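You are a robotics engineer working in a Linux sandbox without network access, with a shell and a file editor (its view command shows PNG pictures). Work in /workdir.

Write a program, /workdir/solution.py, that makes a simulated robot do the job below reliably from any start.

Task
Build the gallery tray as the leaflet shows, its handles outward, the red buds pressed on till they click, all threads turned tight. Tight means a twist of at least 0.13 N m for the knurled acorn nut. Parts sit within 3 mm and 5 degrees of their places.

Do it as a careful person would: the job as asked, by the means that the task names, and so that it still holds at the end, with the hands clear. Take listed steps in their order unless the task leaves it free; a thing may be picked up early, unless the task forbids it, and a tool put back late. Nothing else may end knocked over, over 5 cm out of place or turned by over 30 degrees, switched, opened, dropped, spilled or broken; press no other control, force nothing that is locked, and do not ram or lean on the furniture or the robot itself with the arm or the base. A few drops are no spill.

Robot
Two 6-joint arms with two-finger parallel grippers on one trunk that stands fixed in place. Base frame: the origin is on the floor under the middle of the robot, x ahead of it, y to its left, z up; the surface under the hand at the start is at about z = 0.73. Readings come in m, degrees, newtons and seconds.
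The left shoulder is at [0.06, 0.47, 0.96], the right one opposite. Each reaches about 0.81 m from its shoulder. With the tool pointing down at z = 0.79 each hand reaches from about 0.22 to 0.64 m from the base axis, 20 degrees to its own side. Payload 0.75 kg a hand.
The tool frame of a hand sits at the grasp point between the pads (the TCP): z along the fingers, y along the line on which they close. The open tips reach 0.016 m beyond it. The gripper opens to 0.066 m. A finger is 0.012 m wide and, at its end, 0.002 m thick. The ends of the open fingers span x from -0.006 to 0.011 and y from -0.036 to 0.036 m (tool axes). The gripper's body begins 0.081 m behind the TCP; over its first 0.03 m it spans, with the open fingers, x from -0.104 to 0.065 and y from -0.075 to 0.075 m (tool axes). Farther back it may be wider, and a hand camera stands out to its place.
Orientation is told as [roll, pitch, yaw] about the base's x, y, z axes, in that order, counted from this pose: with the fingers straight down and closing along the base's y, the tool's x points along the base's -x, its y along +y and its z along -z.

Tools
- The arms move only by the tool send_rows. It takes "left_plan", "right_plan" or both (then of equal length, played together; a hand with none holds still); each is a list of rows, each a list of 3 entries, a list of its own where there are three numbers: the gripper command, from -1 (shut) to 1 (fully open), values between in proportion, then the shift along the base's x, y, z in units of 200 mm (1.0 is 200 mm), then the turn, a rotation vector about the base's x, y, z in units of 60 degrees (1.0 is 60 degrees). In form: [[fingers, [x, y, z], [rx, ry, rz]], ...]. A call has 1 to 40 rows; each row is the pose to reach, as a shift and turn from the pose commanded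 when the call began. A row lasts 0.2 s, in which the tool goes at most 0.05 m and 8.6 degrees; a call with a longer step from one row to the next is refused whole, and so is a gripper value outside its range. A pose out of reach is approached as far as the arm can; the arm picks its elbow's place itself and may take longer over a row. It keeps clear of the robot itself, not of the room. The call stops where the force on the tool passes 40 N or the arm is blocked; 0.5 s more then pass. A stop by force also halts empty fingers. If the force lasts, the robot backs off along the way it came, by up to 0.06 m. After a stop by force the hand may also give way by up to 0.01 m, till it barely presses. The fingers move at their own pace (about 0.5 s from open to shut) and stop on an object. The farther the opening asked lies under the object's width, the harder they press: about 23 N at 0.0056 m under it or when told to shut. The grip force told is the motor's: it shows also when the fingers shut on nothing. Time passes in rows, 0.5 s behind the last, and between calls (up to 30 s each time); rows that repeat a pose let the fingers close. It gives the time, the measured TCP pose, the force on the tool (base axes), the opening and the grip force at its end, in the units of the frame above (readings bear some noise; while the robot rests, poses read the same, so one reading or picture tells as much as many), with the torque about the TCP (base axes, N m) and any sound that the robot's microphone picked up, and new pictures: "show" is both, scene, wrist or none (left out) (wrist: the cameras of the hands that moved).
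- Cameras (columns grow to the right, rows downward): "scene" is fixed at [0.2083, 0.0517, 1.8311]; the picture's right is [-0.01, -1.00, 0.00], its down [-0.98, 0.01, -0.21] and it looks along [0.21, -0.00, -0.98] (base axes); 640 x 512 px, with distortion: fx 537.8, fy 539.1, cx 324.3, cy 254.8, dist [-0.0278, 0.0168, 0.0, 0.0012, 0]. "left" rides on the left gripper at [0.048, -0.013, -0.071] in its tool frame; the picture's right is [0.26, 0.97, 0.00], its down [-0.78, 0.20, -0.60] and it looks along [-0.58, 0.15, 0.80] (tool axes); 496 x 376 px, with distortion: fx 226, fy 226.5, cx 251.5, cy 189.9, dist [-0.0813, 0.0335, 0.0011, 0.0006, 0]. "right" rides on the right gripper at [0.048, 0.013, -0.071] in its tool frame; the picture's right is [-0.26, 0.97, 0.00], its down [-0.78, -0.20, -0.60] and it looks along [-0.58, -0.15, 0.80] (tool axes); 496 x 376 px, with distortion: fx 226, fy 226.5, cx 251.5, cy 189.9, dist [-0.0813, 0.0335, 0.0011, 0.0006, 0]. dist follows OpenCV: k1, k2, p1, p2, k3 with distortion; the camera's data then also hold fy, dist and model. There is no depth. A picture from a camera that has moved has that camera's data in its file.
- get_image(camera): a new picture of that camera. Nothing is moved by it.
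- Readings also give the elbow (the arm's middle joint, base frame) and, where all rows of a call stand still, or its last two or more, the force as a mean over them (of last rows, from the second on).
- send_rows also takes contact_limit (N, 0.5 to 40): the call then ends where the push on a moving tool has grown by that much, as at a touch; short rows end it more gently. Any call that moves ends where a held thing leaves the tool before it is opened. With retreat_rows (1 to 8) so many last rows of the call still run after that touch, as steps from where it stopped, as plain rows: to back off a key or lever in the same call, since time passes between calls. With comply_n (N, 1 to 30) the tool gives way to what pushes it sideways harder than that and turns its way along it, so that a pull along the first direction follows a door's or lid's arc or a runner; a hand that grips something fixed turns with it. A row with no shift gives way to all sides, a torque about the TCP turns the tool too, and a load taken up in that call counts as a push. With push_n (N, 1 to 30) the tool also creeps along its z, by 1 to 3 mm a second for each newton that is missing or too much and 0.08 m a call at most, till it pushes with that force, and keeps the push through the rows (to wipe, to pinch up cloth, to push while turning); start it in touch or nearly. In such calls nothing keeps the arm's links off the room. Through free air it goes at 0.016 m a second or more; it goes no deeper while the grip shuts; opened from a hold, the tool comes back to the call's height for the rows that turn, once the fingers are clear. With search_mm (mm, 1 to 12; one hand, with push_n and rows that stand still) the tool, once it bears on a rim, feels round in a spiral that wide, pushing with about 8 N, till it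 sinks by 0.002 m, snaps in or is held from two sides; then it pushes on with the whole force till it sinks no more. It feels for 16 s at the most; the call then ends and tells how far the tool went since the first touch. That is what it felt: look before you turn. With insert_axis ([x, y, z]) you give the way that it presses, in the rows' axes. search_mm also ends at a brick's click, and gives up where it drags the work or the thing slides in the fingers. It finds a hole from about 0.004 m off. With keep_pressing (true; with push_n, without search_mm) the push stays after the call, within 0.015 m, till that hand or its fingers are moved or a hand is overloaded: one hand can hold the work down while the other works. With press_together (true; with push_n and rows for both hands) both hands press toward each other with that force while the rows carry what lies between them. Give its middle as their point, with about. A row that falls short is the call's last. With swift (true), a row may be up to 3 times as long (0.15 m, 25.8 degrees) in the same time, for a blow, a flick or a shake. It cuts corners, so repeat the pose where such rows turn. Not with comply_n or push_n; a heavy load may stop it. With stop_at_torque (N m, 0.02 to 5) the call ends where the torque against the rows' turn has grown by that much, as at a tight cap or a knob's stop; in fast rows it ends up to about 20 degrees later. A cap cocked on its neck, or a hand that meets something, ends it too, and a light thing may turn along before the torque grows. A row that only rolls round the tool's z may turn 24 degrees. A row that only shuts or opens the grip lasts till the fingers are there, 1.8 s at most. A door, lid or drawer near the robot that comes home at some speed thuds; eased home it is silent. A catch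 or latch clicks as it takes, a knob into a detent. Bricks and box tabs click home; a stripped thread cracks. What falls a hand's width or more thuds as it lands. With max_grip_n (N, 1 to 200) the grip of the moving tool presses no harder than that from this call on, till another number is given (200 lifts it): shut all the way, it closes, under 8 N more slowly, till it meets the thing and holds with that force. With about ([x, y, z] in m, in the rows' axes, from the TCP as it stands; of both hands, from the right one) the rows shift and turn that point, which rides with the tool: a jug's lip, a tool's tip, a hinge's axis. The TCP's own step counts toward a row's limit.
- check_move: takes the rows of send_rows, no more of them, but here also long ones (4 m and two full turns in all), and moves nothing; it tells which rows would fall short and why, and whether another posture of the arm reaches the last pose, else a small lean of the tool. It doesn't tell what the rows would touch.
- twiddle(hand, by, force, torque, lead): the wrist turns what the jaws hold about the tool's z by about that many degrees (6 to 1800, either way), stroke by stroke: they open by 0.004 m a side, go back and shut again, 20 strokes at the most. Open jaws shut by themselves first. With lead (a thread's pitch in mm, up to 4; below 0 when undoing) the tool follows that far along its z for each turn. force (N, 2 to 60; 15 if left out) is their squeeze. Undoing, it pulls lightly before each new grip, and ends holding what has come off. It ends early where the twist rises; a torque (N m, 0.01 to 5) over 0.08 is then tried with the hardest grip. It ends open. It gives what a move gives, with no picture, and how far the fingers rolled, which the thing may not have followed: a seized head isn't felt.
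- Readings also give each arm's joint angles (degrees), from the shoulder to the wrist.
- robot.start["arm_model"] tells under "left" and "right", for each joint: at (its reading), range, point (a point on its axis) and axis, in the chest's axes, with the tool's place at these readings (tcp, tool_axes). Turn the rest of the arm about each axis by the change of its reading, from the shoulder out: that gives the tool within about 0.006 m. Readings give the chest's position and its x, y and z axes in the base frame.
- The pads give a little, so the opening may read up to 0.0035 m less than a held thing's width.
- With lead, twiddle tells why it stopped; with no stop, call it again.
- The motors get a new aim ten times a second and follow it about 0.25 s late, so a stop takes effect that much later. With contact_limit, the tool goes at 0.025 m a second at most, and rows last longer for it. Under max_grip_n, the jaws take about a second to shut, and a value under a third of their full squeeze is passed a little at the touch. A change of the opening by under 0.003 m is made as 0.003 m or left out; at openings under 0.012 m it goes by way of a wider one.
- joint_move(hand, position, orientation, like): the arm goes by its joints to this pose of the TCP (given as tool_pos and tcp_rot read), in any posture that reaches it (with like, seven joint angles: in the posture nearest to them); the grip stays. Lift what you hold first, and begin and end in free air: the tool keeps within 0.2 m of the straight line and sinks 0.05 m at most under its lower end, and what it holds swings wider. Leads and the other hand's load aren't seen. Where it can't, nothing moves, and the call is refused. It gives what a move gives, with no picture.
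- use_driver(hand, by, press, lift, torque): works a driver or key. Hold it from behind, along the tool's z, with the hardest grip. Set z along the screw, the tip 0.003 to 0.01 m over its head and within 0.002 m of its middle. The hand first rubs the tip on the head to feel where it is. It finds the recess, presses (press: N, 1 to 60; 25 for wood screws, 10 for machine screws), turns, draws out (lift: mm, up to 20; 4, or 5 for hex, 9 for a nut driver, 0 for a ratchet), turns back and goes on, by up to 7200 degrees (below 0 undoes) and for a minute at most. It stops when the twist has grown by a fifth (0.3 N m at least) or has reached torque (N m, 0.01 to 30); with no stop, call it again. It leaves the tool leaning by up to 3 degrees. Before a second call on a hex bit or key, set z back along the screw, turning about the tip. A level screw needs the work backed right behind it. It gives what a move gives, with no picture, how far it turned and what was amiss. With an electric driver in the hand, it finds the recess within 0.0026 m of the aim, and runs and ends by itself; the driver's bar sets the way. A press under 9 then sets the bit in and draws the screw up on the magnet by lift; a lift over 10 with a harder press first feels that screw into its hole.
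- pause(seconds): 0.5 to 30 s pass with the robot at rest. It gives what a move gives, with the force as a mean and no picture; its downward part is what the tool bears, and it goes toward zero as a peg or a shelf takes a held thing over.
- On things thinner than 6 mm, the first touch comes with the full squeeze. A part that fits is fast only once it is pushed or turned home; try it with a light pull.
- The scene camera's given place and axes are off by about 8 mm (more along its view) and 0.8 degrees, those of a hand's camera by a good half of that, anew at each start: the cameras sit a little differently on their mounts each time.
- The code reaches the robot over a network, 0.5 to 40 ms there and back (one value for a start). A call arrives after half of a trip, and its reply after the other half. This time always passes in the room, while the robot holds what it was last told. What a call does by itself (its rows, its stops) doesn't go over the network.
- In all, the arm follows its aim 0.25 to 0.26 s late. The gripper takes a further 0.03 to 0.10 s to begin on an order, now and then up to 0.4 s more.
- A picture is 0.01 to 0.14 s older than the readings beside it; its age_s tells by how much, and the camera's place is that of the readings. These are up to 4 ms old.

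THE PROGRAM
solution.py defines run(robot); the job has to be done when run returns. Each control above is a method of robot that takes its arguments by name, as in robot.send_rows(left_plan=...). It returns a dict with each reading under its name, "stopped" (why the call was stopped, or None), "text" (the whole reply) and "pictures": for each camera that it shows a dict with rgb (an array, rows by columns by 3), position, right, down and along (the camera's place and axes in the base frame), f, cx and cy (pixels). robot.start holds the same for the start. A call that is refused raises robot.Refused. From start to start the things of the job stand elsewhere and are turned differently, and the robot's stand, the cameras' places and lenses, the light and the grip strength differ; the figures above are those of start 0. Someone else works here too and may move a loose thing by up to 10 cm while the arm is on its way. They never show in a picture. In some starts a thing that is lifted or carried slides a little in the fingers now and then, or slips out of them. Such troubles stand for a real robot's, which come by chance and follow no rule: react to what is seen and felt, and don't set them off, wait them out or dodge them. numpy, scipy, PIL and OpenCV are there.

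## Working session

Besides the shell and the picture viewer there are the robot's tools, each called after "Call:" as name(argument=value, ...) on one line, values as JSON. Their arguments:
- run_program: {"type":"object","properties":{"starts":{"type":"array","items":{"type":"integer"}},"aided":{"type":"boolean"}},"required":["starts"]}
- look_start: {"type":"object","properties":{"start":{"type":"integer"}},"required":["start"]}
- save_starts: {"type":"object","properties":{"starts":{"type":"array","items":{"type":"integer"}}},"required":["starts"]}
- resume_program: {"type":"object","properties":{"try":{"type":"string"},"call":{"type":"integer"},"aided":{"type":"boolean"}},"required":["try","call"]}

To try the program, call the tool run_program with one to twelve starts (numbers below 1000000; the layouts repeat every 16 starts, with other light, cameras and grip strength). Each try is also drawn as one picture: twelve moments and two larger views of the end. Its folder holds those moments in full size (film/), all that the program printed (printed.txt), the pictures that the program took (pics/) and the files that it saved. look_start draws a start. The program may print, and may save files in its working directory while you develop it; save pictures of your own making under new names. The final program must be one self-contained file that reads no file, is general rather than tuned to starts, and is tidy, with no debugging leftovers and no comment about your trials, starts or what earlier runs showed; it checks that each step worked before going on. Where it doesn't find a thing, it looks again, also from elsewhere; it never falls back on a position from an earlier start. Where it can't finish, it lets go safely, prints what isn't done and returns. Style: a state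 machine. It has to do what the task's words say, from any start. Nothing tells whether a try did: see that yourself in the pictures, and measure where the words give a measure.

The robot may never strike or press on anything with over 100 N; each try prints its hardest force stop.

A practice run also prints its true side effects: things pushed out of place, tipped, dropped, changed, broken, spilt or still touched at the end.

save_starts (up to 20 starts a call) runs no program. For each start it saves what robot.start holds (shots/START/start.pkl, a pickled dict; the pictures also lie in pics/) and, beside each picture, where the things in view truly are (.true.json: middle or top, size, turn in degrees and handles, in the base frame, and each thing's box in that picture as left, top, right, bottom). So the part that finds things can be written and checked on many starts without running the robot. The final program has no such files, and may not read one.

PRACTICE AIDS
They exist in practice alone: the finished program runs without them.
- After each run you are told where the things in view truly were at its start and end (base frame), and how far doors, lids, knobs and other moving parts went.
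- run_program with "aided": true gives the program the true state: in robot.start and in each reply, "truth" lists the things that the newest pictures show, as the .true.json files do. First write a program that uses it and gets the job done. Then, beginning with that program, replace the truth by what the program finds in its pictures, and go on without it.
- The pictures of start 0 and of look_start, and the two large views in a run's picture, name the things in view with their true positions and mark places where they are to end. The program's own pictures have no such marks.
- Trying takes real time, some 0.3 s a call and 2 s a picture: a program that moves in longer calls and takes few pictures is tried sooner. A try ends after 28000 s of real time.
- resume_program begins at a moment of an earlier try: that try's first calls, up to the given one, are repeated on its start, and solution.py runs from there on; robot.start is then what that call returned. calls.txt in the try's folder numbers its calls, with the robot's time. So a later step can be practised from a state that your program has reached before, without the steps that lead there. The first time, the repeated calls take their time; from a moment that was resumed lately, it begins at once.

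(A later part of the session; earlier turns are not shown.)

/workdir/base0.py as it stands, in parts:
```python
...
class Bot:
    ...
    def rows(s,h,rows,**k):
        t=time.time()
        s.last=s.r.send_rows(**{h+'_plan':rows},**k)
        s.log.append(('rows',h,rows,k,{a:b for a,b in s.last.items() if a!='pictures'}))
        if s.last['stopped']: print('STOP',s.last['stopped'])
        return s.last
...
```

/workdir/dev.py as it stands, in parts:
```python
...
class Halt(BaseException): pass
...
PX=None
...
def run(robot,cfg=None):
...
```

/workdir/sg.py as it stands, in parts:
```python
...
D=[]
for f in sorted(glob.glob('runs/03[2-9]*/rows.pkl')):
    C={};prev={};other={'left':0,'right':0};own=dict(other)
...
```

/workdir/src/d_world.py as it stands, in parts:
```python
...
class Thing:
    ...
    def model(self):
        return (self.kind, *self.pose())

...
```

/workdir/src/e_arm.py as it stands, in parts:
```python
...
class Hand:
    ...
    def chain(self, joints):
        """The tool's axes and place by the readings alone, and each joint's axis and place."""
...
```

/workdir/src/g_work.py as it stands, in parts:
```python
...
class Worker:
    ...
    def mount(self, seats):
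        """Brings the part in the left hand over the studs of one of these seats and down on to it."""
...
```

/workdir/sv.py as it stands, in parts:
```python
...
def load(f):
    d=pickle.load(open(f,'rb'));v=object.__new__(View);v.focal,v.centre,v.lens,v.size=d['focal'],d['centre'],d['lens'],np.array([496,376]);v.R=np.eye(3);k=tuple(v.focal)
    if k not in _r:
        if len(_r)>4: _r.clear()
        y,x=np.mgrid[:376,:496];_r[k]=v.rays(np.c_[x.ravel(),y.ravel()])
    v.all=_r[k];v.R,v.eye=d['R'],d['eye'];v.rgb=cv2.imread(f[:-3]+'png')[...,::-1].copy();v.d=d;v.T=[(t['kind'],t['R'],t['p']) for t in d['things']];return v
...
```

View /workdir/v/m.png

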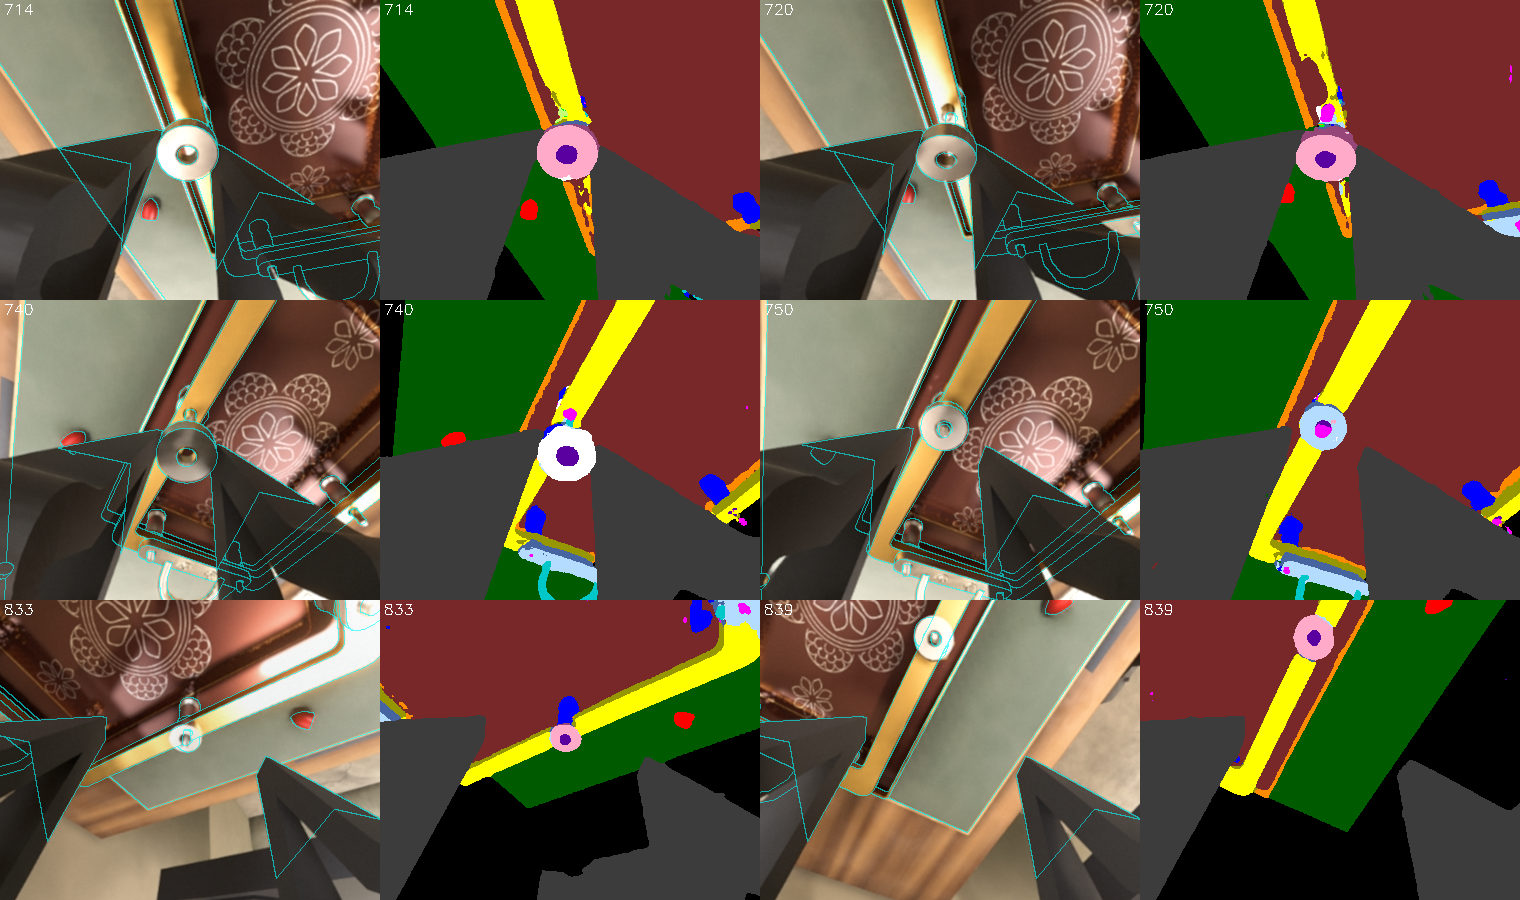

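```bash
cd /workdir; (NEW=36 REP=5 nohup nice python train.py v/w7.pkl 14 0.004 2 0.3 v/w6.pkl > v/w7.log 2>&1 &); cat src/d_world.py; sed -n '1,12p;100,160p' src/b_models.py
```

```text
# ---------------------------------------------------------------- what is where

def doubt(sideways, upward, tilt, yaw):
    """A pose's covariance in the base's axes from spreads in mm and degrees."""
    return np.diag(np.array([sideways * MM, sideways * MM, upward * MM, tilt * DEG, tilt * DEG, yaw * DEG]) ** 2)


def carried(jacobian, lever):
    """The Jacobian of a pose that rides on another at this lever."""
    return np.r_[jacobian[:3] - skew(lever) @ jacobian[3:], jacobian[3:]]


def doubt_about(axes, lever, shifts, turns):
    """The covariance of a pose that may shift (mm) along these axes and turn (degrees) about a point at -lever."""
    J = carried(np.kron(np.eye(2), axes), lever) * np.r_[np.array(shifts) * MM, np.array(turns) * DEG]
    return J @ J.T


class Thing:
    """A rigid thing whose pose is held relative to its parent: the base (None), a hand or the frame."""

    def __init__(self, world, kind, R, p, covariance, parent=None):
        self.world, self.kind, self.slots = world, kind, world.take_slots(6)
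        self.lost, self.failures, self.misfits = False, 0, 0
        self.put(R, p, covariance, parent)

    def put(self, R, p, covariance, parent=None):
        base_R, base_p = parent.pose() if parent else (np.eye(3), np.zeros(3))
        self.parent, self.own_R, self.own_p = parent, base_R.T @ R, (p - base_p) @ base_R
        self.world.covariance[self.slots] = self.world.covariance[:, self.slots] = 0
        self.loosen(covariance)

    def loosen(self, covariance):
        axes = np.kron(np.eye(2), self.parent.R if self.parent else np.eye(3))
        self.world.covariance[np.ix_(self.slots, self.slots)] += axes.T @ covariance @ axes

    def pose(self):
        if not self.parent:
            return self.own_R, self.own_p
        R, p = self.parent.pose()
        return R @ self.own_R, p + R @ self.own_p

    @property
    def R(self):
        return self.pose()[0]

    @property
    def p(self):
        return self.pose()[1]

    @property
    def middle(self):
        R, p = self.pose()
        return p + R[:, 2] * HEIGHT.get(self.kind, 0) / 2

    def model(self):
        return (self.kind, *self.pose())

    def cloud(self):
        R, p = self.pose()
        return CLOUDS[self.kind] @ R.T + p

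    def jacobian(self):
        if self.parent:
            R = self.parent.R
            J = carried(self.parent.jacobian(), R @ self.own_p)
        else:
            R, J = np.eye(3), np.zeros((6, len(self.world.covariance)))
        J[:, self.slots] += np.kron(np.eye(2), R)
        return J

    def correct(self, change):
        self.own_p, self.own_R = self.own_p + change[:3], turn(change[3:]) @ self.own_R


class World:
    """One Kalman filter over the arms' errors, the cameras' mounts and the poses of all things."""

    def __init__(self):
        self.covariance, self.corrected = np.zeros((300, 300)), np.zeros(300)
        self.free_slots = list(range(300))
        self.hands, self.things, self.mat, self.last_seen = [], [], None, {}

    def take_slots(self, count):
        taken, self.free_slots = self.free_slots[:count], self.free_slots[count:]
        return taken

    def add(self, kind, R, p, covariance):
        self.things.append(Thing(self, kind, R, p, covariance))
        return self.things[-1]

    def forget(self, thing):
        if thing.kind in RADIUS or thing.kind == 'handle':
            if thing in self.things:
                self.things.remove(thing)
                self.free_slots += thing.slots
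        thing.lost, thing.misfits, self.last_seen[thing.kind] = True, 0, thing.p
        if thing.parent in self.hands:
            thing.put(*thing.pose(), doubt(0, 0, 0, 0))

    def known(self, *kinds):
        return [t for t in self.things if (t.kind in kinds or not kinds) and not t.lost
                and not (t.parent and t.parent.lost)]

    def loose(self, *kinds):
        return [t for t in self.known(*kinds) if not t.parent]

    def inside_mat(self, p):
        """How far points lie within the mat's edges."""
        return (BOARD - abs((p - self.mat.p) @ self.mat.R)[..., :2]).min(-1)

    def floor_at(self, p, margin=0.):
        """The height of the plate, the mat or the table under points; plate and mat count as wider by margin."""
        floor = np.where(self.inside_mat(p) > -margin, MAT_TOP, TABLE_TOP)
        for plate in self.known('plate'):
            if plate.parent not in self.hands:
                own = (p - plate.p) @ plate.R
                height = plate.p[2] + own[..., :2] @ plate.R[2, :2] + 2.2 * MM
                within = (np.array([.132, .092]) - abs(own[..., :2])).min(-1)
                floor = np.where(within > np.where(p[..., 2] > height - .01, -margin, .009), height, floor)
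        return floor

    def ground(self, points):
        """The height of the mat or the table if all these points are over the one or the other."""
        inside = self.inside_mat(points)
        return MAT_TOP if inside.min() > 0 else TABLE_TOP if inside.max() < -2 * MM else np.inf

    def rest(self, thing):
        """If the thing stands or lies wholly on the mat or on the table, it has a resting tilt and that height."""
        R, p = thing.pose()
        floor, J = self.ground(FEET[thing.kind] @ R.T + p), thing.jacobian()
        height, tilt = {'baluster': (5, 26), 'nut': (5, 28), 'bud': (5, 28), 'rosette': (3, 12)}.get(thing.kind, (3, 3))
        if abs(p[2] - floor) < height * MM and tilt_of(R) < tilt * DEG:
            information = np.diag([(.3 * MM) ** -2] + [((.6 if thing.kind in RADIUS else .1) * DEG) ** -2] * 2)
            self.measure(J[2:5], information, information @ [floor - p[2], *np.cross(R[:, 2], UP)[:2]])
        elif thing.kind in ('baluster', 'nut', 'bud'):
            cloud = thing.cloud()
            lowest = cloud[cloud[:, 2].argmin()]
            drop = lowest[2] - self.ground(np.array([thing.middle + side * .008 * R[:, 2] for side in (1, -1)]))
            lean = min(np.array(RESTING_TILTS[thing.kind]) * DEG - tilt_of(R), key=abs)
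            if abs(drop) < 7 * MM and abs(lean) < 17 * DEG:
                rows = np.array([carried(J, lowest - p)[2], unit(np.cross(UP, R[:, 2])) @ J[3:]])
                information = np.diag([(1 * MM) ** -2, ((3 if thing.kind == 'baluster' else 8) * DEG) ** -2])
                self.measure(rows, information, information @ [-drop, lean])

    def measure(self, J, information, pull):
        cross = self.covariance @ J.T
        gain = cross @ np.linalg.inv(np.eye(len(J)) + information @ J @ cross)
        self.covariance -= gain @ information @ cross.T
        self.covariance = (self.covariance + self.covariance.T) / 2
        self.correct(gain @ pull)

    def correct(self, change):
        self.corrected += change
        for node in self.hands + [h.camera for h in self.hands] + self.things + [self.mat] * bool(self.mat):
            node.correct(change[node.slots])

    @contextmanager
    def looking_back(self):
        """Afterwards the hands stand again as they do now, whichever earlier views were entered."""
        now = [(hand, hand.joints, hand.opening) for hand in self.hands]
        try:
            yield
        finally:
            for hand, joints, opening in now:
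                hand.stand_at(joints, opening)

    def enter(self, view):
        """Sets the view's hand as it stood when the picture was taken."""
        view.hand.stand_at(view.joints, view.opening)
        view.R, view.eye = view.hand.camera.pose()

    def models(self, view, without=None):
        things = [t for t in self.known() + view.hand.fingers if t is not without]
        return [t.model() for t in things if t.kind not in RADIUS or view.shows(t.middle, -60)]

    def relative(self, view, thing):
        """The Jacobian and the covariance of a thing's pose as the camera sees it."""
        J = thing.jacobian() - carried(view.hand.camera.jacobian(), thing.p - view.eye)
        return J, J @ self.covariance @ J.T + doubt(.03, .03, .02, .02)

    def track(self, view, thing):
        """Measures a known thing in the view; follows it if it was nudged and forgets it if it is gone."""
        view.R, view.eye = view.hand.camera.pose()
        small, fixed = thing.kind in RADIUS, thing is self.mat or thing in view.hand.fingers
        J, spread = self.relative(view, thing)
        others, reach = self.models(view, thing), .33 if small else .5
        fit = Fit(view, thing.model(), spread, others, reach)
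        if not fit.size:
            return fit
        root = thing.parent if thing.kind in ('plate', 'rail') and isinstance(thing.parent, Thing) else thing
        if (fit.share < .6 or fit.strain > 22) and not fixed and not isinstance(root.parent, Thing):
            nudge = doubt(4, 3, 12, 20) if small else doubt(4, 4, 5, 3) if root.parent else doubt(6, .5, .4, 3)
            second = Fit(view, thing.model(), spread + nudge, others, reach)
            if second.share > max(.6, fit.share + (.12 if fit.strain < 22 else -.05)) and second.size > 8:
                root.loosen(nudge)
                fit = second
            fit.present = max(fit.present, second.present if second.share > .45 else 0)
        fit.taken = fit.share > .5 and fit.strain < 40
        if fit.taken:
            self.measure(J, fit.information, fit.pull)
        elif small and not thing.parent and view.misses(thing.cloud()):
            self.forget(thing)
        return fit

    def judge(self, thing, fits):
        """Forgets a large part if its place is bare, or if view after view disagrees with it and all that it bears."""
        fits = [fit for t, fit in fits.items() if thing in (t, t.parent) and t.kind not in RADIUS]
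        size, agreeing, bare = np.sum([[f.size, f.size * f.share, f.size * f.bare] for f in fits] + [[0, 0, 0]], 0)
        if size > (45 if thing.kind == 'handle' else 90):
            thing.misfits = 0 if agreeing > .45 * size else thing.misfits + (agreeing < .3 * size)
            if agreeing < .25 * size and bare > .55 * size or thing.misfits > 2:
                self.forget(thing)

    def observe(self, view):
        """Takes in all that a view shows; returns the fit of each thing in it."""
        self.enter(view)
        order = ['finger+', 'finger-', 'mat', 'plate', 'rail', 'frame', 'handle']
        things = sorted(view.hand.fingers + [self.mat] + self.known(),
                        key=lambda t: (t.parent is view.hand and t.kind in COUNT, (order + [t.kind]).index(t.kind)))
        fits = {t: self.track(view, t) for t in things
                if (t.kind not in RADIUS or view.shows(t.middle, -10)) and not (t.lost or t.parent and t.parent.lost)}
        self.enter(view)
        if not any(hand.held and hand.held.kind in LARGE[:3] for hand in self.hands):
            for thing in self.loose(*LARGE):
                self.judge(thing, fits)
        for thing in self.loose(*RADIUS):
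            if thing in fits and fits[thing].size and fits[thing].share < .85 and norm(thing.p - view.eye) < .26:
                self.reconsider(view, thing)
        for kind in RADIUS:
            self.spot(view, kind)
        for thing in self.loose(*FEET):
            self.rest(thing)
        return {t: fit for t, fit in fits.items() if fit.size}

    def resting_poses(self, kind, eye, ray):
        """The poses, with their doubts, in which a small part whose middle lies on this ray may rest."""
        def at_height(z):
            return eye + ray * (z - eye[2]) / ray[2]

        floors = {round(float(self.floor_at(at_height(MAT_TOP + z * MM), margin * MM)), 3)
                  for z, margin in ((8, -10), (8, 10), (32, -5))}
        spread = doubt(3, 1.5 * len(floors), 5 * len(floors), 12)
        axes = [UP] + [np.sin(tilt * DEG) * level(angle * DEG) + np.cos(tilt * DEG) * UP
                       for tilt in RESTING_TILTS[kind]
                       for angle in range(0, 180 if tilt == 90 and kind in ('baluster', 'rosette') else 360, 30)]
        for axis in axes:
            R = swing(UP, axis)
            rise = -((CLOUDS[kind] - UP * HEIGHT[kind] / 2) @ R[2]).min()
            for floor in floors:
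                yield R, at_height(floor + rise) - axis * HEIGHT[kind] / 2, spread

    def guess(self, view, kind, pixel, others, rival=None):
        """The best pose of a small part near this pixel, with its doubt; None if none fits or beats the rival."""
        ray = view.rays(pixel)[0]
        distance = (MAT_TOP + 8 * MM - view.eye[2]) / min(ray[2], -1e-3)
        if not .05 < distance < .36 or self.inside_mat(view.eye + ray * distance) < -.14:
            return None
        half = int(view.focal[0] / 2 * .017 / distance / (ray @ view.R[:, 2]) ** 1.5) + 2
        slide = half // 2
        cells = np.round((pixel - .5) / 2).astype(int) + np.stack(np.meshgrid(*[np.arange(-half - slide,
                                                                                         half + slide + 1)] * 2), -1)
        held = np.clip(cells, 0, view.size // 2 - 1)
        rays = view.rays(cells * 2 + .5).reshape(*cells.shape[:2], 3)
        chances = view.chances[:, held[..., 1], held[..., 0]]
        small = [m for m in others if m[0] in RADIUS]
        hidden = (cells != held).any(-1) | (cast(small, view.eye, rays.reshape(-1, 3))[2] >= 0).reshape(cells.shape[:2])
        classes, own = CLASSES[kind] + [HOLE], chances[CLASSES[kind]].sum(0)
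        gains = np.stack([np.where(hidden, -.3, np.log((chances[c] + .15 * own + .7 * chances[FINGER] + .03)
                                                       / (1.03 - own - .5 * chances[HOLE]))) for c in classes], -1)

        def painted(R, p, window):
            met = cast([(kind, R, p)], view.eye, window.reshape(-1, 3))[1].reshape(window.shape[:2])
            return (met[..., None] == classes).astype('f4')

        ranked = []
        for R, p, spread in self.resting_poses(kind, view.eye, ray):
            scores = cv2.matchTemplate(gains.astype('f4'), painted(R, p, rays[slide:-slide, slide:-slide]),
                                       cv2.TM_CCORR)
            row, column = np.unravel_index(scores.argmax(), scores.shape)
            before, after = rays[half + slide, half + slide], rays[half + row, half + column]
            drop = p[2] + R[2, 2] * HEIGHT[kind] / 2 - view.eye[2]
            ranked.append((scores.max(), R, p + drop * (after / after[2] - before / before[2]), spread))
        ranked.sort(key=lambda entry: -entry[0])
        best, result = (painted(*rival, rays) * gains).sum() * 1.04 if rival else 0, None
        for _, R, p, spread in ranked[:3]:
            fit = Fit(view, (kind, R, p), spread, others)
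            score = (painted(fit.R, fit.p, rays) * gains).sum() - fit.strain * 2
            if fit.share > .6 and fit.size > 9 and score > max(best, 0):
                best, result = score, (fit.R, fit.p, spread)
        return result

    def reconsider(self, view, thing):
        better = self.guess(view, thing.kind, view.project(thing.middle), self.models(view, thing), thing.pose())
        if better:
            thing.put(*better)
            self.track(view, thing)

    def spot(self, view, kind):
        """Adds the small parts of this kind that the view shows and no known thing explains."""
        mask = np.isin(view.labels, CLASSES[kind])
        mask |= (view.labels == HOLE) & (cv2.dilate(mask.astype('u1'), np.ones((7, 7))) > 0)
        for _ in range(8):
            if len(rows) < 20:
                return
            explaining = [t.model() for t in self.known('handle', *RADIUS)]
            mask[rows, columns] = cast(explaining, view.eye, view.rays(np.c_[columns, rows] * 2 + .5))[2] < 0
            depth = cv2.GaussianBlur(cv2.distanceTransform(np.pad(mask, 1).astype('u1'), cv2.DIST_L2, 3), (0, 0), 1.5)
            if depth.max() < 1.6:
                return
            row, column = np.array(np.unravel_index(depth.argmax(), depth.shape)) - 1
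            found = self.guess(view, kind, np.array([column, row]) * 2 + .5, self.models(view))
            if found and len(self.free_slots) > 30:
                middle = found[1] + found[0][:, 2] * HEIGHT[kind] / 2
                for old in self.loose(*RADIUS):
                    if norm(old.middle - middle) < 12 * MM:
                        self.forget(old)
                self.track(view, self.add(kind, *found))
            rows, columns = np.ogrid[:mask.shape[0], :mask.shape[1]]
            mask &= np.hypot(rows - row, columns - column) > 1.5 * depth.max() + 1

    def plan_view(self, views, layers, step):
        """For each (class, height) a map from above, over all views: 1 where it shows, -1 where it doesn't."""
        x, y = np.meshgrid(np.arange(.05, .9, step), np.arange(-.75, .85, step), indexing='ij')
        maps = []
        for wanted, height in layers:
            points, total, weight = np.stack([x, y, np.full(x.shape, height)], -1), 0, .15
            for view in views:
                self.enter(view)
                cells = ((view.project(points) - .5) / 2).astype('f4')
                against = view.chances[OTHER] + (wanted != MAT) * view.chances[MAT]
                near = view.shows(points) * np.minimum(.3 / np.linalg.norm(points - view.eye, axis=-1), 1) ** 4
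                pro, contra = (cv2.remap(m, cells, None, cv2.INTER_LINEAR) for m in (view.chances[wanted], against))
                total, weight = total + near * (pro - contra), weight + near * (pro + contra)
            maps.append(total / weight)
        return np.dstack(maps).astype('f4'), np.array([x[0, 0], y[0, 0]])

    def match(self, kind, views, layers, floor, step, yaws):
        """The level pose at which a large part fits the views best, and the share of it that they confirm."""
        evidence, corner = self.plan_view(views, [(c, floor + z) for c, z in layers], step)
        for thing in self.known(kind):
            for x, y in (thing.cloud()[:, :2] - corner) / step:
                cv2.circle(evidence, (int(y), int(x)), 2, (0,) * 4, -1)
        half = int(np.linalg.norm(CLOUDS[kind][:, :2], axis=1).max() / step) + 1
        x, y = np.mgrid[-half:half + 1, -half:half + 1] * step
        rays = unit(np.c_[x.ravel(), y.ravel(), np.full(x.size, -3.)])
        met = cast([(kind, np.eye(3), np.zeros(3))], 3 * UP, rays)[1].reshape(x.shape)
        stencil = (met[..., None] == [c for c, _ in layers]).astype('f4')
        evidence, best = np.pad(evidence, ((half, half), (half, half), (0, 0))), (-1,)
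        for yaw in yaws:
            turned = cv2.warpAffine(stencil, cv2.getRotationMatrix2D((half, half), yaw, 1), x.shape)
            scores = cv2.matchTemplate(evidence, turned.reshape(stencil.shape), cv2.TM_CCORR) / stencil.sum()
            if scores.max() > best[0]:
                best = scores.max(), rot_z(yaw * DEG), np.r_[
                    corner + step * np.array(np.unravel_index(scores.argmax(), scores.shape)), floor]
        return best

    def calibrate(self, views):
        """Finds the mat and the large parts in the first views and, by them, the errors of arms and cameras."""
        score, R, p = self.match('mat', views, [(MAT, 0)], MAT_TOP, 8 * MM, range(0, 180, 3))
        if score < .25:
            return False
        self.mat = Thing(self, 'mat', R, p, doubt(20, .1, .03, 2))
        start = self.covariance.copy()
        lasting = [slot for hand in self.hands for slot in hand.slots[:9] + hand.camera.slots]
        for round_ in range(6):
            if round_ >= 3:
                self.locate_missing(views)
            self.covariance = start.copy()
            for thing in self.things:
                thing.loosen(doubt(6, 4, 2.5, 2))
            drift = np.linalg.solve(start[np.ix_(lasting, lasting)], self.corrected[lasting])
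            for view in views:
                self.enter(view)
                for thing in view.hand.fingers + [self.mat] + self.known():
                    self.track(view, thing)
            self.correct(-self.covariance[:, lasting] @ drift)
        return True

    def locate_missing(self, views):
        for kind in LARGE:
            while sum(t.kind == kind and not t.lost for t in self.things) < COUNT[kind] and self.locate(kind, views):
                pass

    def locate(self, kind, views):
        """Looks in the views for a large part that isn't known; returns whether it found one."""
        layers = {'frame': [(FRAME_TOP, 22 * MM)], 'plate': [(FLOOR, 2.5 * MM)], 'rail': [(RAIL_TOP, 12 * MM)],
                  'handle': [(HANDLE_TOP, 8 * MM), (LOOP, 23 * MM)]}[kind]
        yaws = range(0, 360, 8) if kind == 'handle' else range(0, 180, 4)
        old = next((t for t in self.things if t.kind == kind and t.lost), None)
        load = [t for t in self.things if t.kind == 'plate' and old and t.parent is old]
        if load:
            score, R, p = self.match('plate', views, [(FLOOR, 24 * MM)], MAT_TOP, 3 * MM, yaws)
            R = R if R[:, 0] @ old.R[:, 0] > 0 else rot_z(np.pi) @ R
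        else:
            floors = [MAT_TOP] + [MAT_TOP + .025, MAT_TOP + .05, MAT_TOP + .075] * bool(old)
            score, R, p = max((self.match(kind, views, layers, floor, 3 * MM, yaws) for floor in floors),
                              key=lambda found: found[0])
        if score < .2:
            return False
        spread = doubt(6, 8, 5, 3) if old else doubt(4, 4, 4 if kind == 'handle' else 2.5, 3)
        thing = old or self.add(kind, R, p, spread)
        thing.lost = False
        for _ in range(2):
            thing.put(R, p, spread)
            fits = []
            for view in sorted(views, key=lambda v: norm(v.eye - p)):
                self.enter(view)
                fits += [self.track(view, t) for t in load + [thing]]
            R, p = thing.pose()
        if sum(f.size * f.share for f in fits) < max(.5 * sum(f.size for f in fits), 40):
            self.forget(thing)
        return not thing.lost


# ---------------------------------------------------------------- the parts' shapes

(OTHER, FINGER, MAT, FRAME_TOP, FRAME_SIDE, STUD, FLOOR, RIM, RAIL_TOP, RAIL_SIDE, HANDLE_TOP, HANDLE_SIDE, LOOP,
 BALUSTER_SIDE, BALUSTER_END, ROSETTE_FACE, ROSETTE_SIDE, NUT_SIDE, NUT_BASE, NUT_DOME, BUD_SIDE, BUD_BASE,
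 HOLE) = range(23)


class Surface:
    """A skin of quads over rows of points (mm), with a picture class for each band between two rows."""

    return Surface([r[::-1] for r in rows], FINGER, 2.)


CORNER_STUDS = [(112, 45), (-112, 45), (-112, -45), (112, -45)]
MIDDLE_STUDS = [(0, 72), (0, -72)]
STUDS = CORNER_STUDS + MIDDLE_STUDS
HALF_LOOP = [(2.2, 26.9, 6.6), (16.3, 25.7, 15.4), (26.9, 19.2, 23.1), (32.1, 11.3, 26.1)]
HALF_BALUSTER = [(0, 0), (8.58, 0), (8.58, 2.5), (5.67, 5.2), (7.64, 10)]
SHAPES = {
    'mat': [slab([(435.4, 160.3, .1, 0), (0, 0, 0, 0)], MAT, 6.)],
    'frame': [band((120.2, 80.2, 12.3), (103.8, 63.8, 5.8), 14.5, 22, FRAME_SIDE, FRAME_TOP)]
    + [lathe([(2.7, 22), (2.7, 66.2), (2.93, 66.5), (2.93, 76.8), (2, 78), (0, 78)], STUD, at, 12)
       for at in CORNER_STUDS]
    + [lathe([(2.6, 22), (2.6, 74.4), (1.5, 75.6), (0, 75.6)], STUD, at, 12) for at in MIDDLE_STUDS]
    + [lathe([(4.7, 0), (8.2, 3), (9.4, 6), (8.2, 9), (5.7, 14.5)], FRAME_SIDE, (x, y), 12)
       for x in (109, -109) for y in (69, -69)],
    'plate': [slab([(132.6, 92.5, 4.9, 0), (132.6, 92.5, 4.9, 14), (130.5, 90.4, 2.8, 14), (130.5, 90.4, 2.8, 2.5),
                    (0, 0, 0, 2.5)], [RIM, RIM, RIM, FLOOR])] + [hole(3.5, 2.5, at) for at in STUDS],
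    'rail': [band((124.85, 79.1, 10.5), (104.4, 64.5, 5), 0, 8, RAIL_SIDE, RAIL_TOP)]
    + [hole(3.4, 8, at) for at in STUDS],
    'handle': [slab([(9.6, 55.1, 8, 0), (9.6, 55.1, 8, 8), (0, 0, 0, 8)], [HANDLE_SIDE, HANDLE_TOP]),
               hole(3.5, 8, (0, 45)), hole(3.5, 8, (0, -45)),
               tube(HALF_LOOP + [(34.6, 0, 27.5)] + [(x, -y, z) for x, y, z in HALF_LOOP[::-1]],
                    [2.9, 3.4, 3.5, 3.9, 4.5, 3.9, 3.5, 3.4, 2.9])],
    'baluster': [lathe(HALF_BALUSTER + [(7.9, 15)] + [(r, 30 - z) for r, z in HALF_BALUSTER[::-1]],
                       [BALUSTER_END] + [BALUSTER_SIDE] * 8 + [BALUSTER_END]), hole(3.9, 30), hole(3.9, 0, down=True)],
    'rosette': [lathe([(0, 0), (11.8, 0), (11.8, 8), (0, 8)], [ROSETTE_FACE, ROSETTE_SIDE, ROSETTE_FACE]),
                hole(3.9, 8), hole(3.9, 0, down=True)],
    'nut': [lathe([(0, 0), (9.1, 0), (9.1, 14.2), (7, 14.2), (5.6, 19.5), (3.6, 22.5), (0, 24.1)],
                  [NUT_BASE, NUT_SIDE] + [NUT_DOME] * 4), hole(4, 0, down=True)],
    'bud': [lathe([(0, 0), (7.4, 0), (7.9, 4), (7.6, 9), (6.1, 14), (2.9, 18), (0, 20.2)], [BUD_BASE] + [BUD_SIDE] * 5),
            hole(3.6, 0, down=True)],
    'finger+': [finger(1)],
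    'finger-': [finger(-1)],
}
CLASSES = {kind: sorted({int(c) for s in shape for c in s.classes} - {HOLE}) for kind, shape in SHAPES.items()}
CLOUDS = {kind: np.concatenate([s.points for s in shape]) for kind, shape in SHAPES.items()}
COUNT = {'frame': 1, 'plate': 1, 'rail': 1, 'handle': 2, 'baluster': 6, 'nut': 4, 'rosette': 2, 'bud': 2}
LARGE = ('plate', 'rail', 'frame', 'handle')
RADIUS = {'baluster': 8.5 * MM, 'nut': 9.1 * MM, 'rosette': 12 * MM, 'bud': 7.9 * MM}
HEIGHT = {'baluster': 30 * MM, 'nut': 24 * MM, 'rosette': 8 * MM, 'bud': 20 * MM}
RESTING_TILTS = {'baluster': (90,), 'nut': (90, 122), 'rosette': (22, 43, 90), 'bud': (90, 110)}
FEET = {kind: np.array([(x * a, y * b, 0) for a in (1, -1) for b in (1, -1)]) * MM for kind, x, y in (
    ('frame', 111, 71), ('plate', 25, 25), ('handle', 9, 12), ('baluster', 4, 4), ('nut', 4, 4), ('rosette', 4, 4),
    ('bud', 4, 4))}
TABLE_TOP = .73
MAT_TOP = .74
BOARD = np.array([438, 164]) * MM


def cast(models, eye, rays):
    """For each ray the distance, class and index of the nearest of the models (kind, R, p) that it meets."""
    distance, classes, which = np.full(len(rays), 9.), np.zeros(len(rays), int), np.full(len(rays), -1)
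    for index, (kind, R, p) in enumerate(models):
        own_eye, own_rays = (eye - p) @ R, rays @ R
        for surface in SHAPES[kind]:
            ray, far, met = surface.cast(own_eye, own_rays)
            nearer = far < distance[ray]
            ray = ray[nearer]
            distance[ray], classes[ray], which[ray] = far[nearer], met[nearer], index
    return distance, classes, which
```

```bash
cd /workdir; cat > rp.py <<'E'
"""rp.py run ck until: exact replay of a run from a checkpoint (same code and weights), for import"""
import dev,os,pickle,numpy as np,cv2
class Rep:
    class Refused(Exception): pass
    def __init__(s,run,n,until):
        s.dir=f'/workdir/runs/{run}';s.rows={m:r for m,k,r in pickle.load(open(s.dir+'/rows.pkl','rb'))};s.start={'t':0};s.until=until;s.n=n
    def nxt(s):
        s.n+=1
        if s.n>s.until: raise dev.Halt('until')
    def send_rows(s,**k): s.nxt();return dict(s.rows[s.n],text='')
    joint_move=send_rows
    def get_image(s,camera):
        s.nxt();d=pickle.load(open(f'{s.dir}/snap/{s.n:04d}.pkl','rb'));h=getattr(dev.JOB.worker,camera);R,p=h.chain(d['joints'])[:2];C=R@h.mount[0]
        return dict(truth=d['truth'],pictures={camera:dict(rgb=cv2.imread(f'{s.dir}/snap/{s.n:04d}.png')[...,::-1].copy(),position=p+R@h.mount[1],right=C[:,0],down=C[:,1],along=C[:,2],f=d['focal'][0],fy=d['focal'][1],cx=d['centre'][0],cy=d['centre'][1],dist=d['lens'])})
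def replay(run,ck,until,**cfg):
    os.makedirs('/workdir/mk/rp',exist_ok=True);os.chdir('/workdir/mk/rp')
    j=dev.run(Rep(run,ck,until),dict(resume=f'/workdir/runs/{run}/ck/{ck:04d}.pkl',snap=0,steps=0,**cfg));os.chdir('/workdir');return j
E
cat > /tmp/a.py <<'E'
from rp import *
from dev import *
import core
oi=core.Fit.__init__
def ni(s,view,model,dbt,*a):
    oi(s,view,model,dbt,*a)
    if dev.PX.n in(712,714) and s.size: print(dev.PX.n,model[0],'sd',np.sqrt(np.diag(dbt))[:3]*1e3,'size %.0f share %.2f strain %.0f'%(s.size,s.share,s.strain),s.shift[:3]*1e3,s.shift[3:]/DEG)
core.Fit.__init__=ni
replay('037_start37',704,714)
E
python /tmp/a.py
```

```text
712 finger+ sd [0.  0.  0.1] size 42 share 0.98 strain 0 [-0.  0. -0.] [-0. -0.  0.]
712 finger- sd [0.  0.  0.1] size 43 share 0.96 strain 0 [ 0. -0.  0.] [ 0. -0.  0.]
712 mat sd [1.1 0.7 1.1] size 58 share 0.92 strain 1 [ 1.2  0.3 -0.6] [ 0.1 -0.1  0.1]
712 plate sd [0.4 0.6 0.6] size 168 share 0.69 strain 10 [1.1 0.7 0.7] [ 0.1 -0.1  0. ]
712 rail sd [0.2 0.5 0.2] size 186 share 0.69 strain 4 [-0.3 -0.3 -0.2] [ 0.  -0.1 -0.1]
712 frame sd [0.1 0.2 0.2] size 14 share 0.44 strain 0 [ 0. -0.  0.] [0. 0. 0.]
712 frame sd [6.  6.  0.5] size 16 share 0.63 strain 7 [ 0.8  2.5 -0.6] [ 0.8  0.4 -1.3]
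712 handle sd [0.4 0.6 0.6] size 55 share 0.05 strain 3 [-0.2 -0.5  0.2] [-0.1 -0.  -0.3]
712 baluster sd [0.4 0.4 0.6] size 25 share 0.95 strain 3 [ 0.  -0.6 -0.1] [-0.2 -0.1 -0.1]
712 baluster sd [0.5 0.3 0.5] size 28 share 0.44 strain 11 [ 1.1 -0.2  0.9] [-0.2 -0.3  0.5]
712 baluster sd [0.3 0.6 0.7] size 11 share 0.53 strain 5 [-0.5 -0.6 -0. ] [ 0.1 -0.2  0.3]
712 bud sd [0.2 0.3 0.3] size 15 share 0.89 strain 1 [-0.1  0.1  0.1] [-0.1 -0.1  0.1]
712 rosette sd [0.6 0.8 1. ] size 99 share 0.92 strain 4 [ 0.1 -0.6 -0.5] [-2.  -0.4 -0.6]
714 finger+ sd [0.  0.  0.1] size 42 share 0.98 strain 0 [ 0.  0. -0.] [-0.  0.  0.]
714 finger- sd [0.  0.  0.1] size 43 share 1.00 strain 0 [ 0. -0.  0.] [0. 0. 0.]
714 mat sd [0.4 0.3 0.5] size 58 share 0.91 strain 0 [-0.1  0.   0.1] [-0.  0. -0.]
714 plate sd [0.2 0.3 0.3] size 154 share 0.75 strain 61 [-0.2 -1.1  0.9] [-0.2 -0.4  1.1]
714 plate sd [6.  6.  0.6] size 152 share 0.87 strain 6 [-0.5 -5.5  0.3] [-0.6 -0.7  1.3]
714 rail sd [0.3 0.4 0.4] size 115 share 0.46 strain 3 [ 0.1 -0.  -0.1] [ 0.1  0.1 -0. ]
714 rail sd [6.  6.  0.7] size 129 share 0.59 strain 1 [ 0.2  4.1 -0.1] [ 0.2  0.  -0.1]
714 handle sd [0.5 0.6 0.4] size 52 share 0.45 strain 5 [-0.2  0.7 -0.4] [-0.2 -0.1  0.4]
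714 baluster sd [0.3 0.4 0.4] size 36 share 0.40 strain 23 [1.  1.4 0.4] [-0.2  0.2  0.2]
714 baluster sd [0.2 0.4 0.7] size 15 share 0.16 strain 1 [-0.1 -0.3 -0.1] [-0. -0.  0.]
714 bud sd [0.2 0.3 0.3] size 21 share 0.95 strain 3 [-0.2  0.4 -0.1] [-0.1 -0.3  0. ]
714 rosette sd [0.2 0.3 0.5] size 100 share 0.75 strain 1 [ 0.1  0.  -0.2] [ 0.4 -0.7  0.8]
HALT until
state rosette calls 715 sim 1015s real 1s cpu 1s setbacks 0
```

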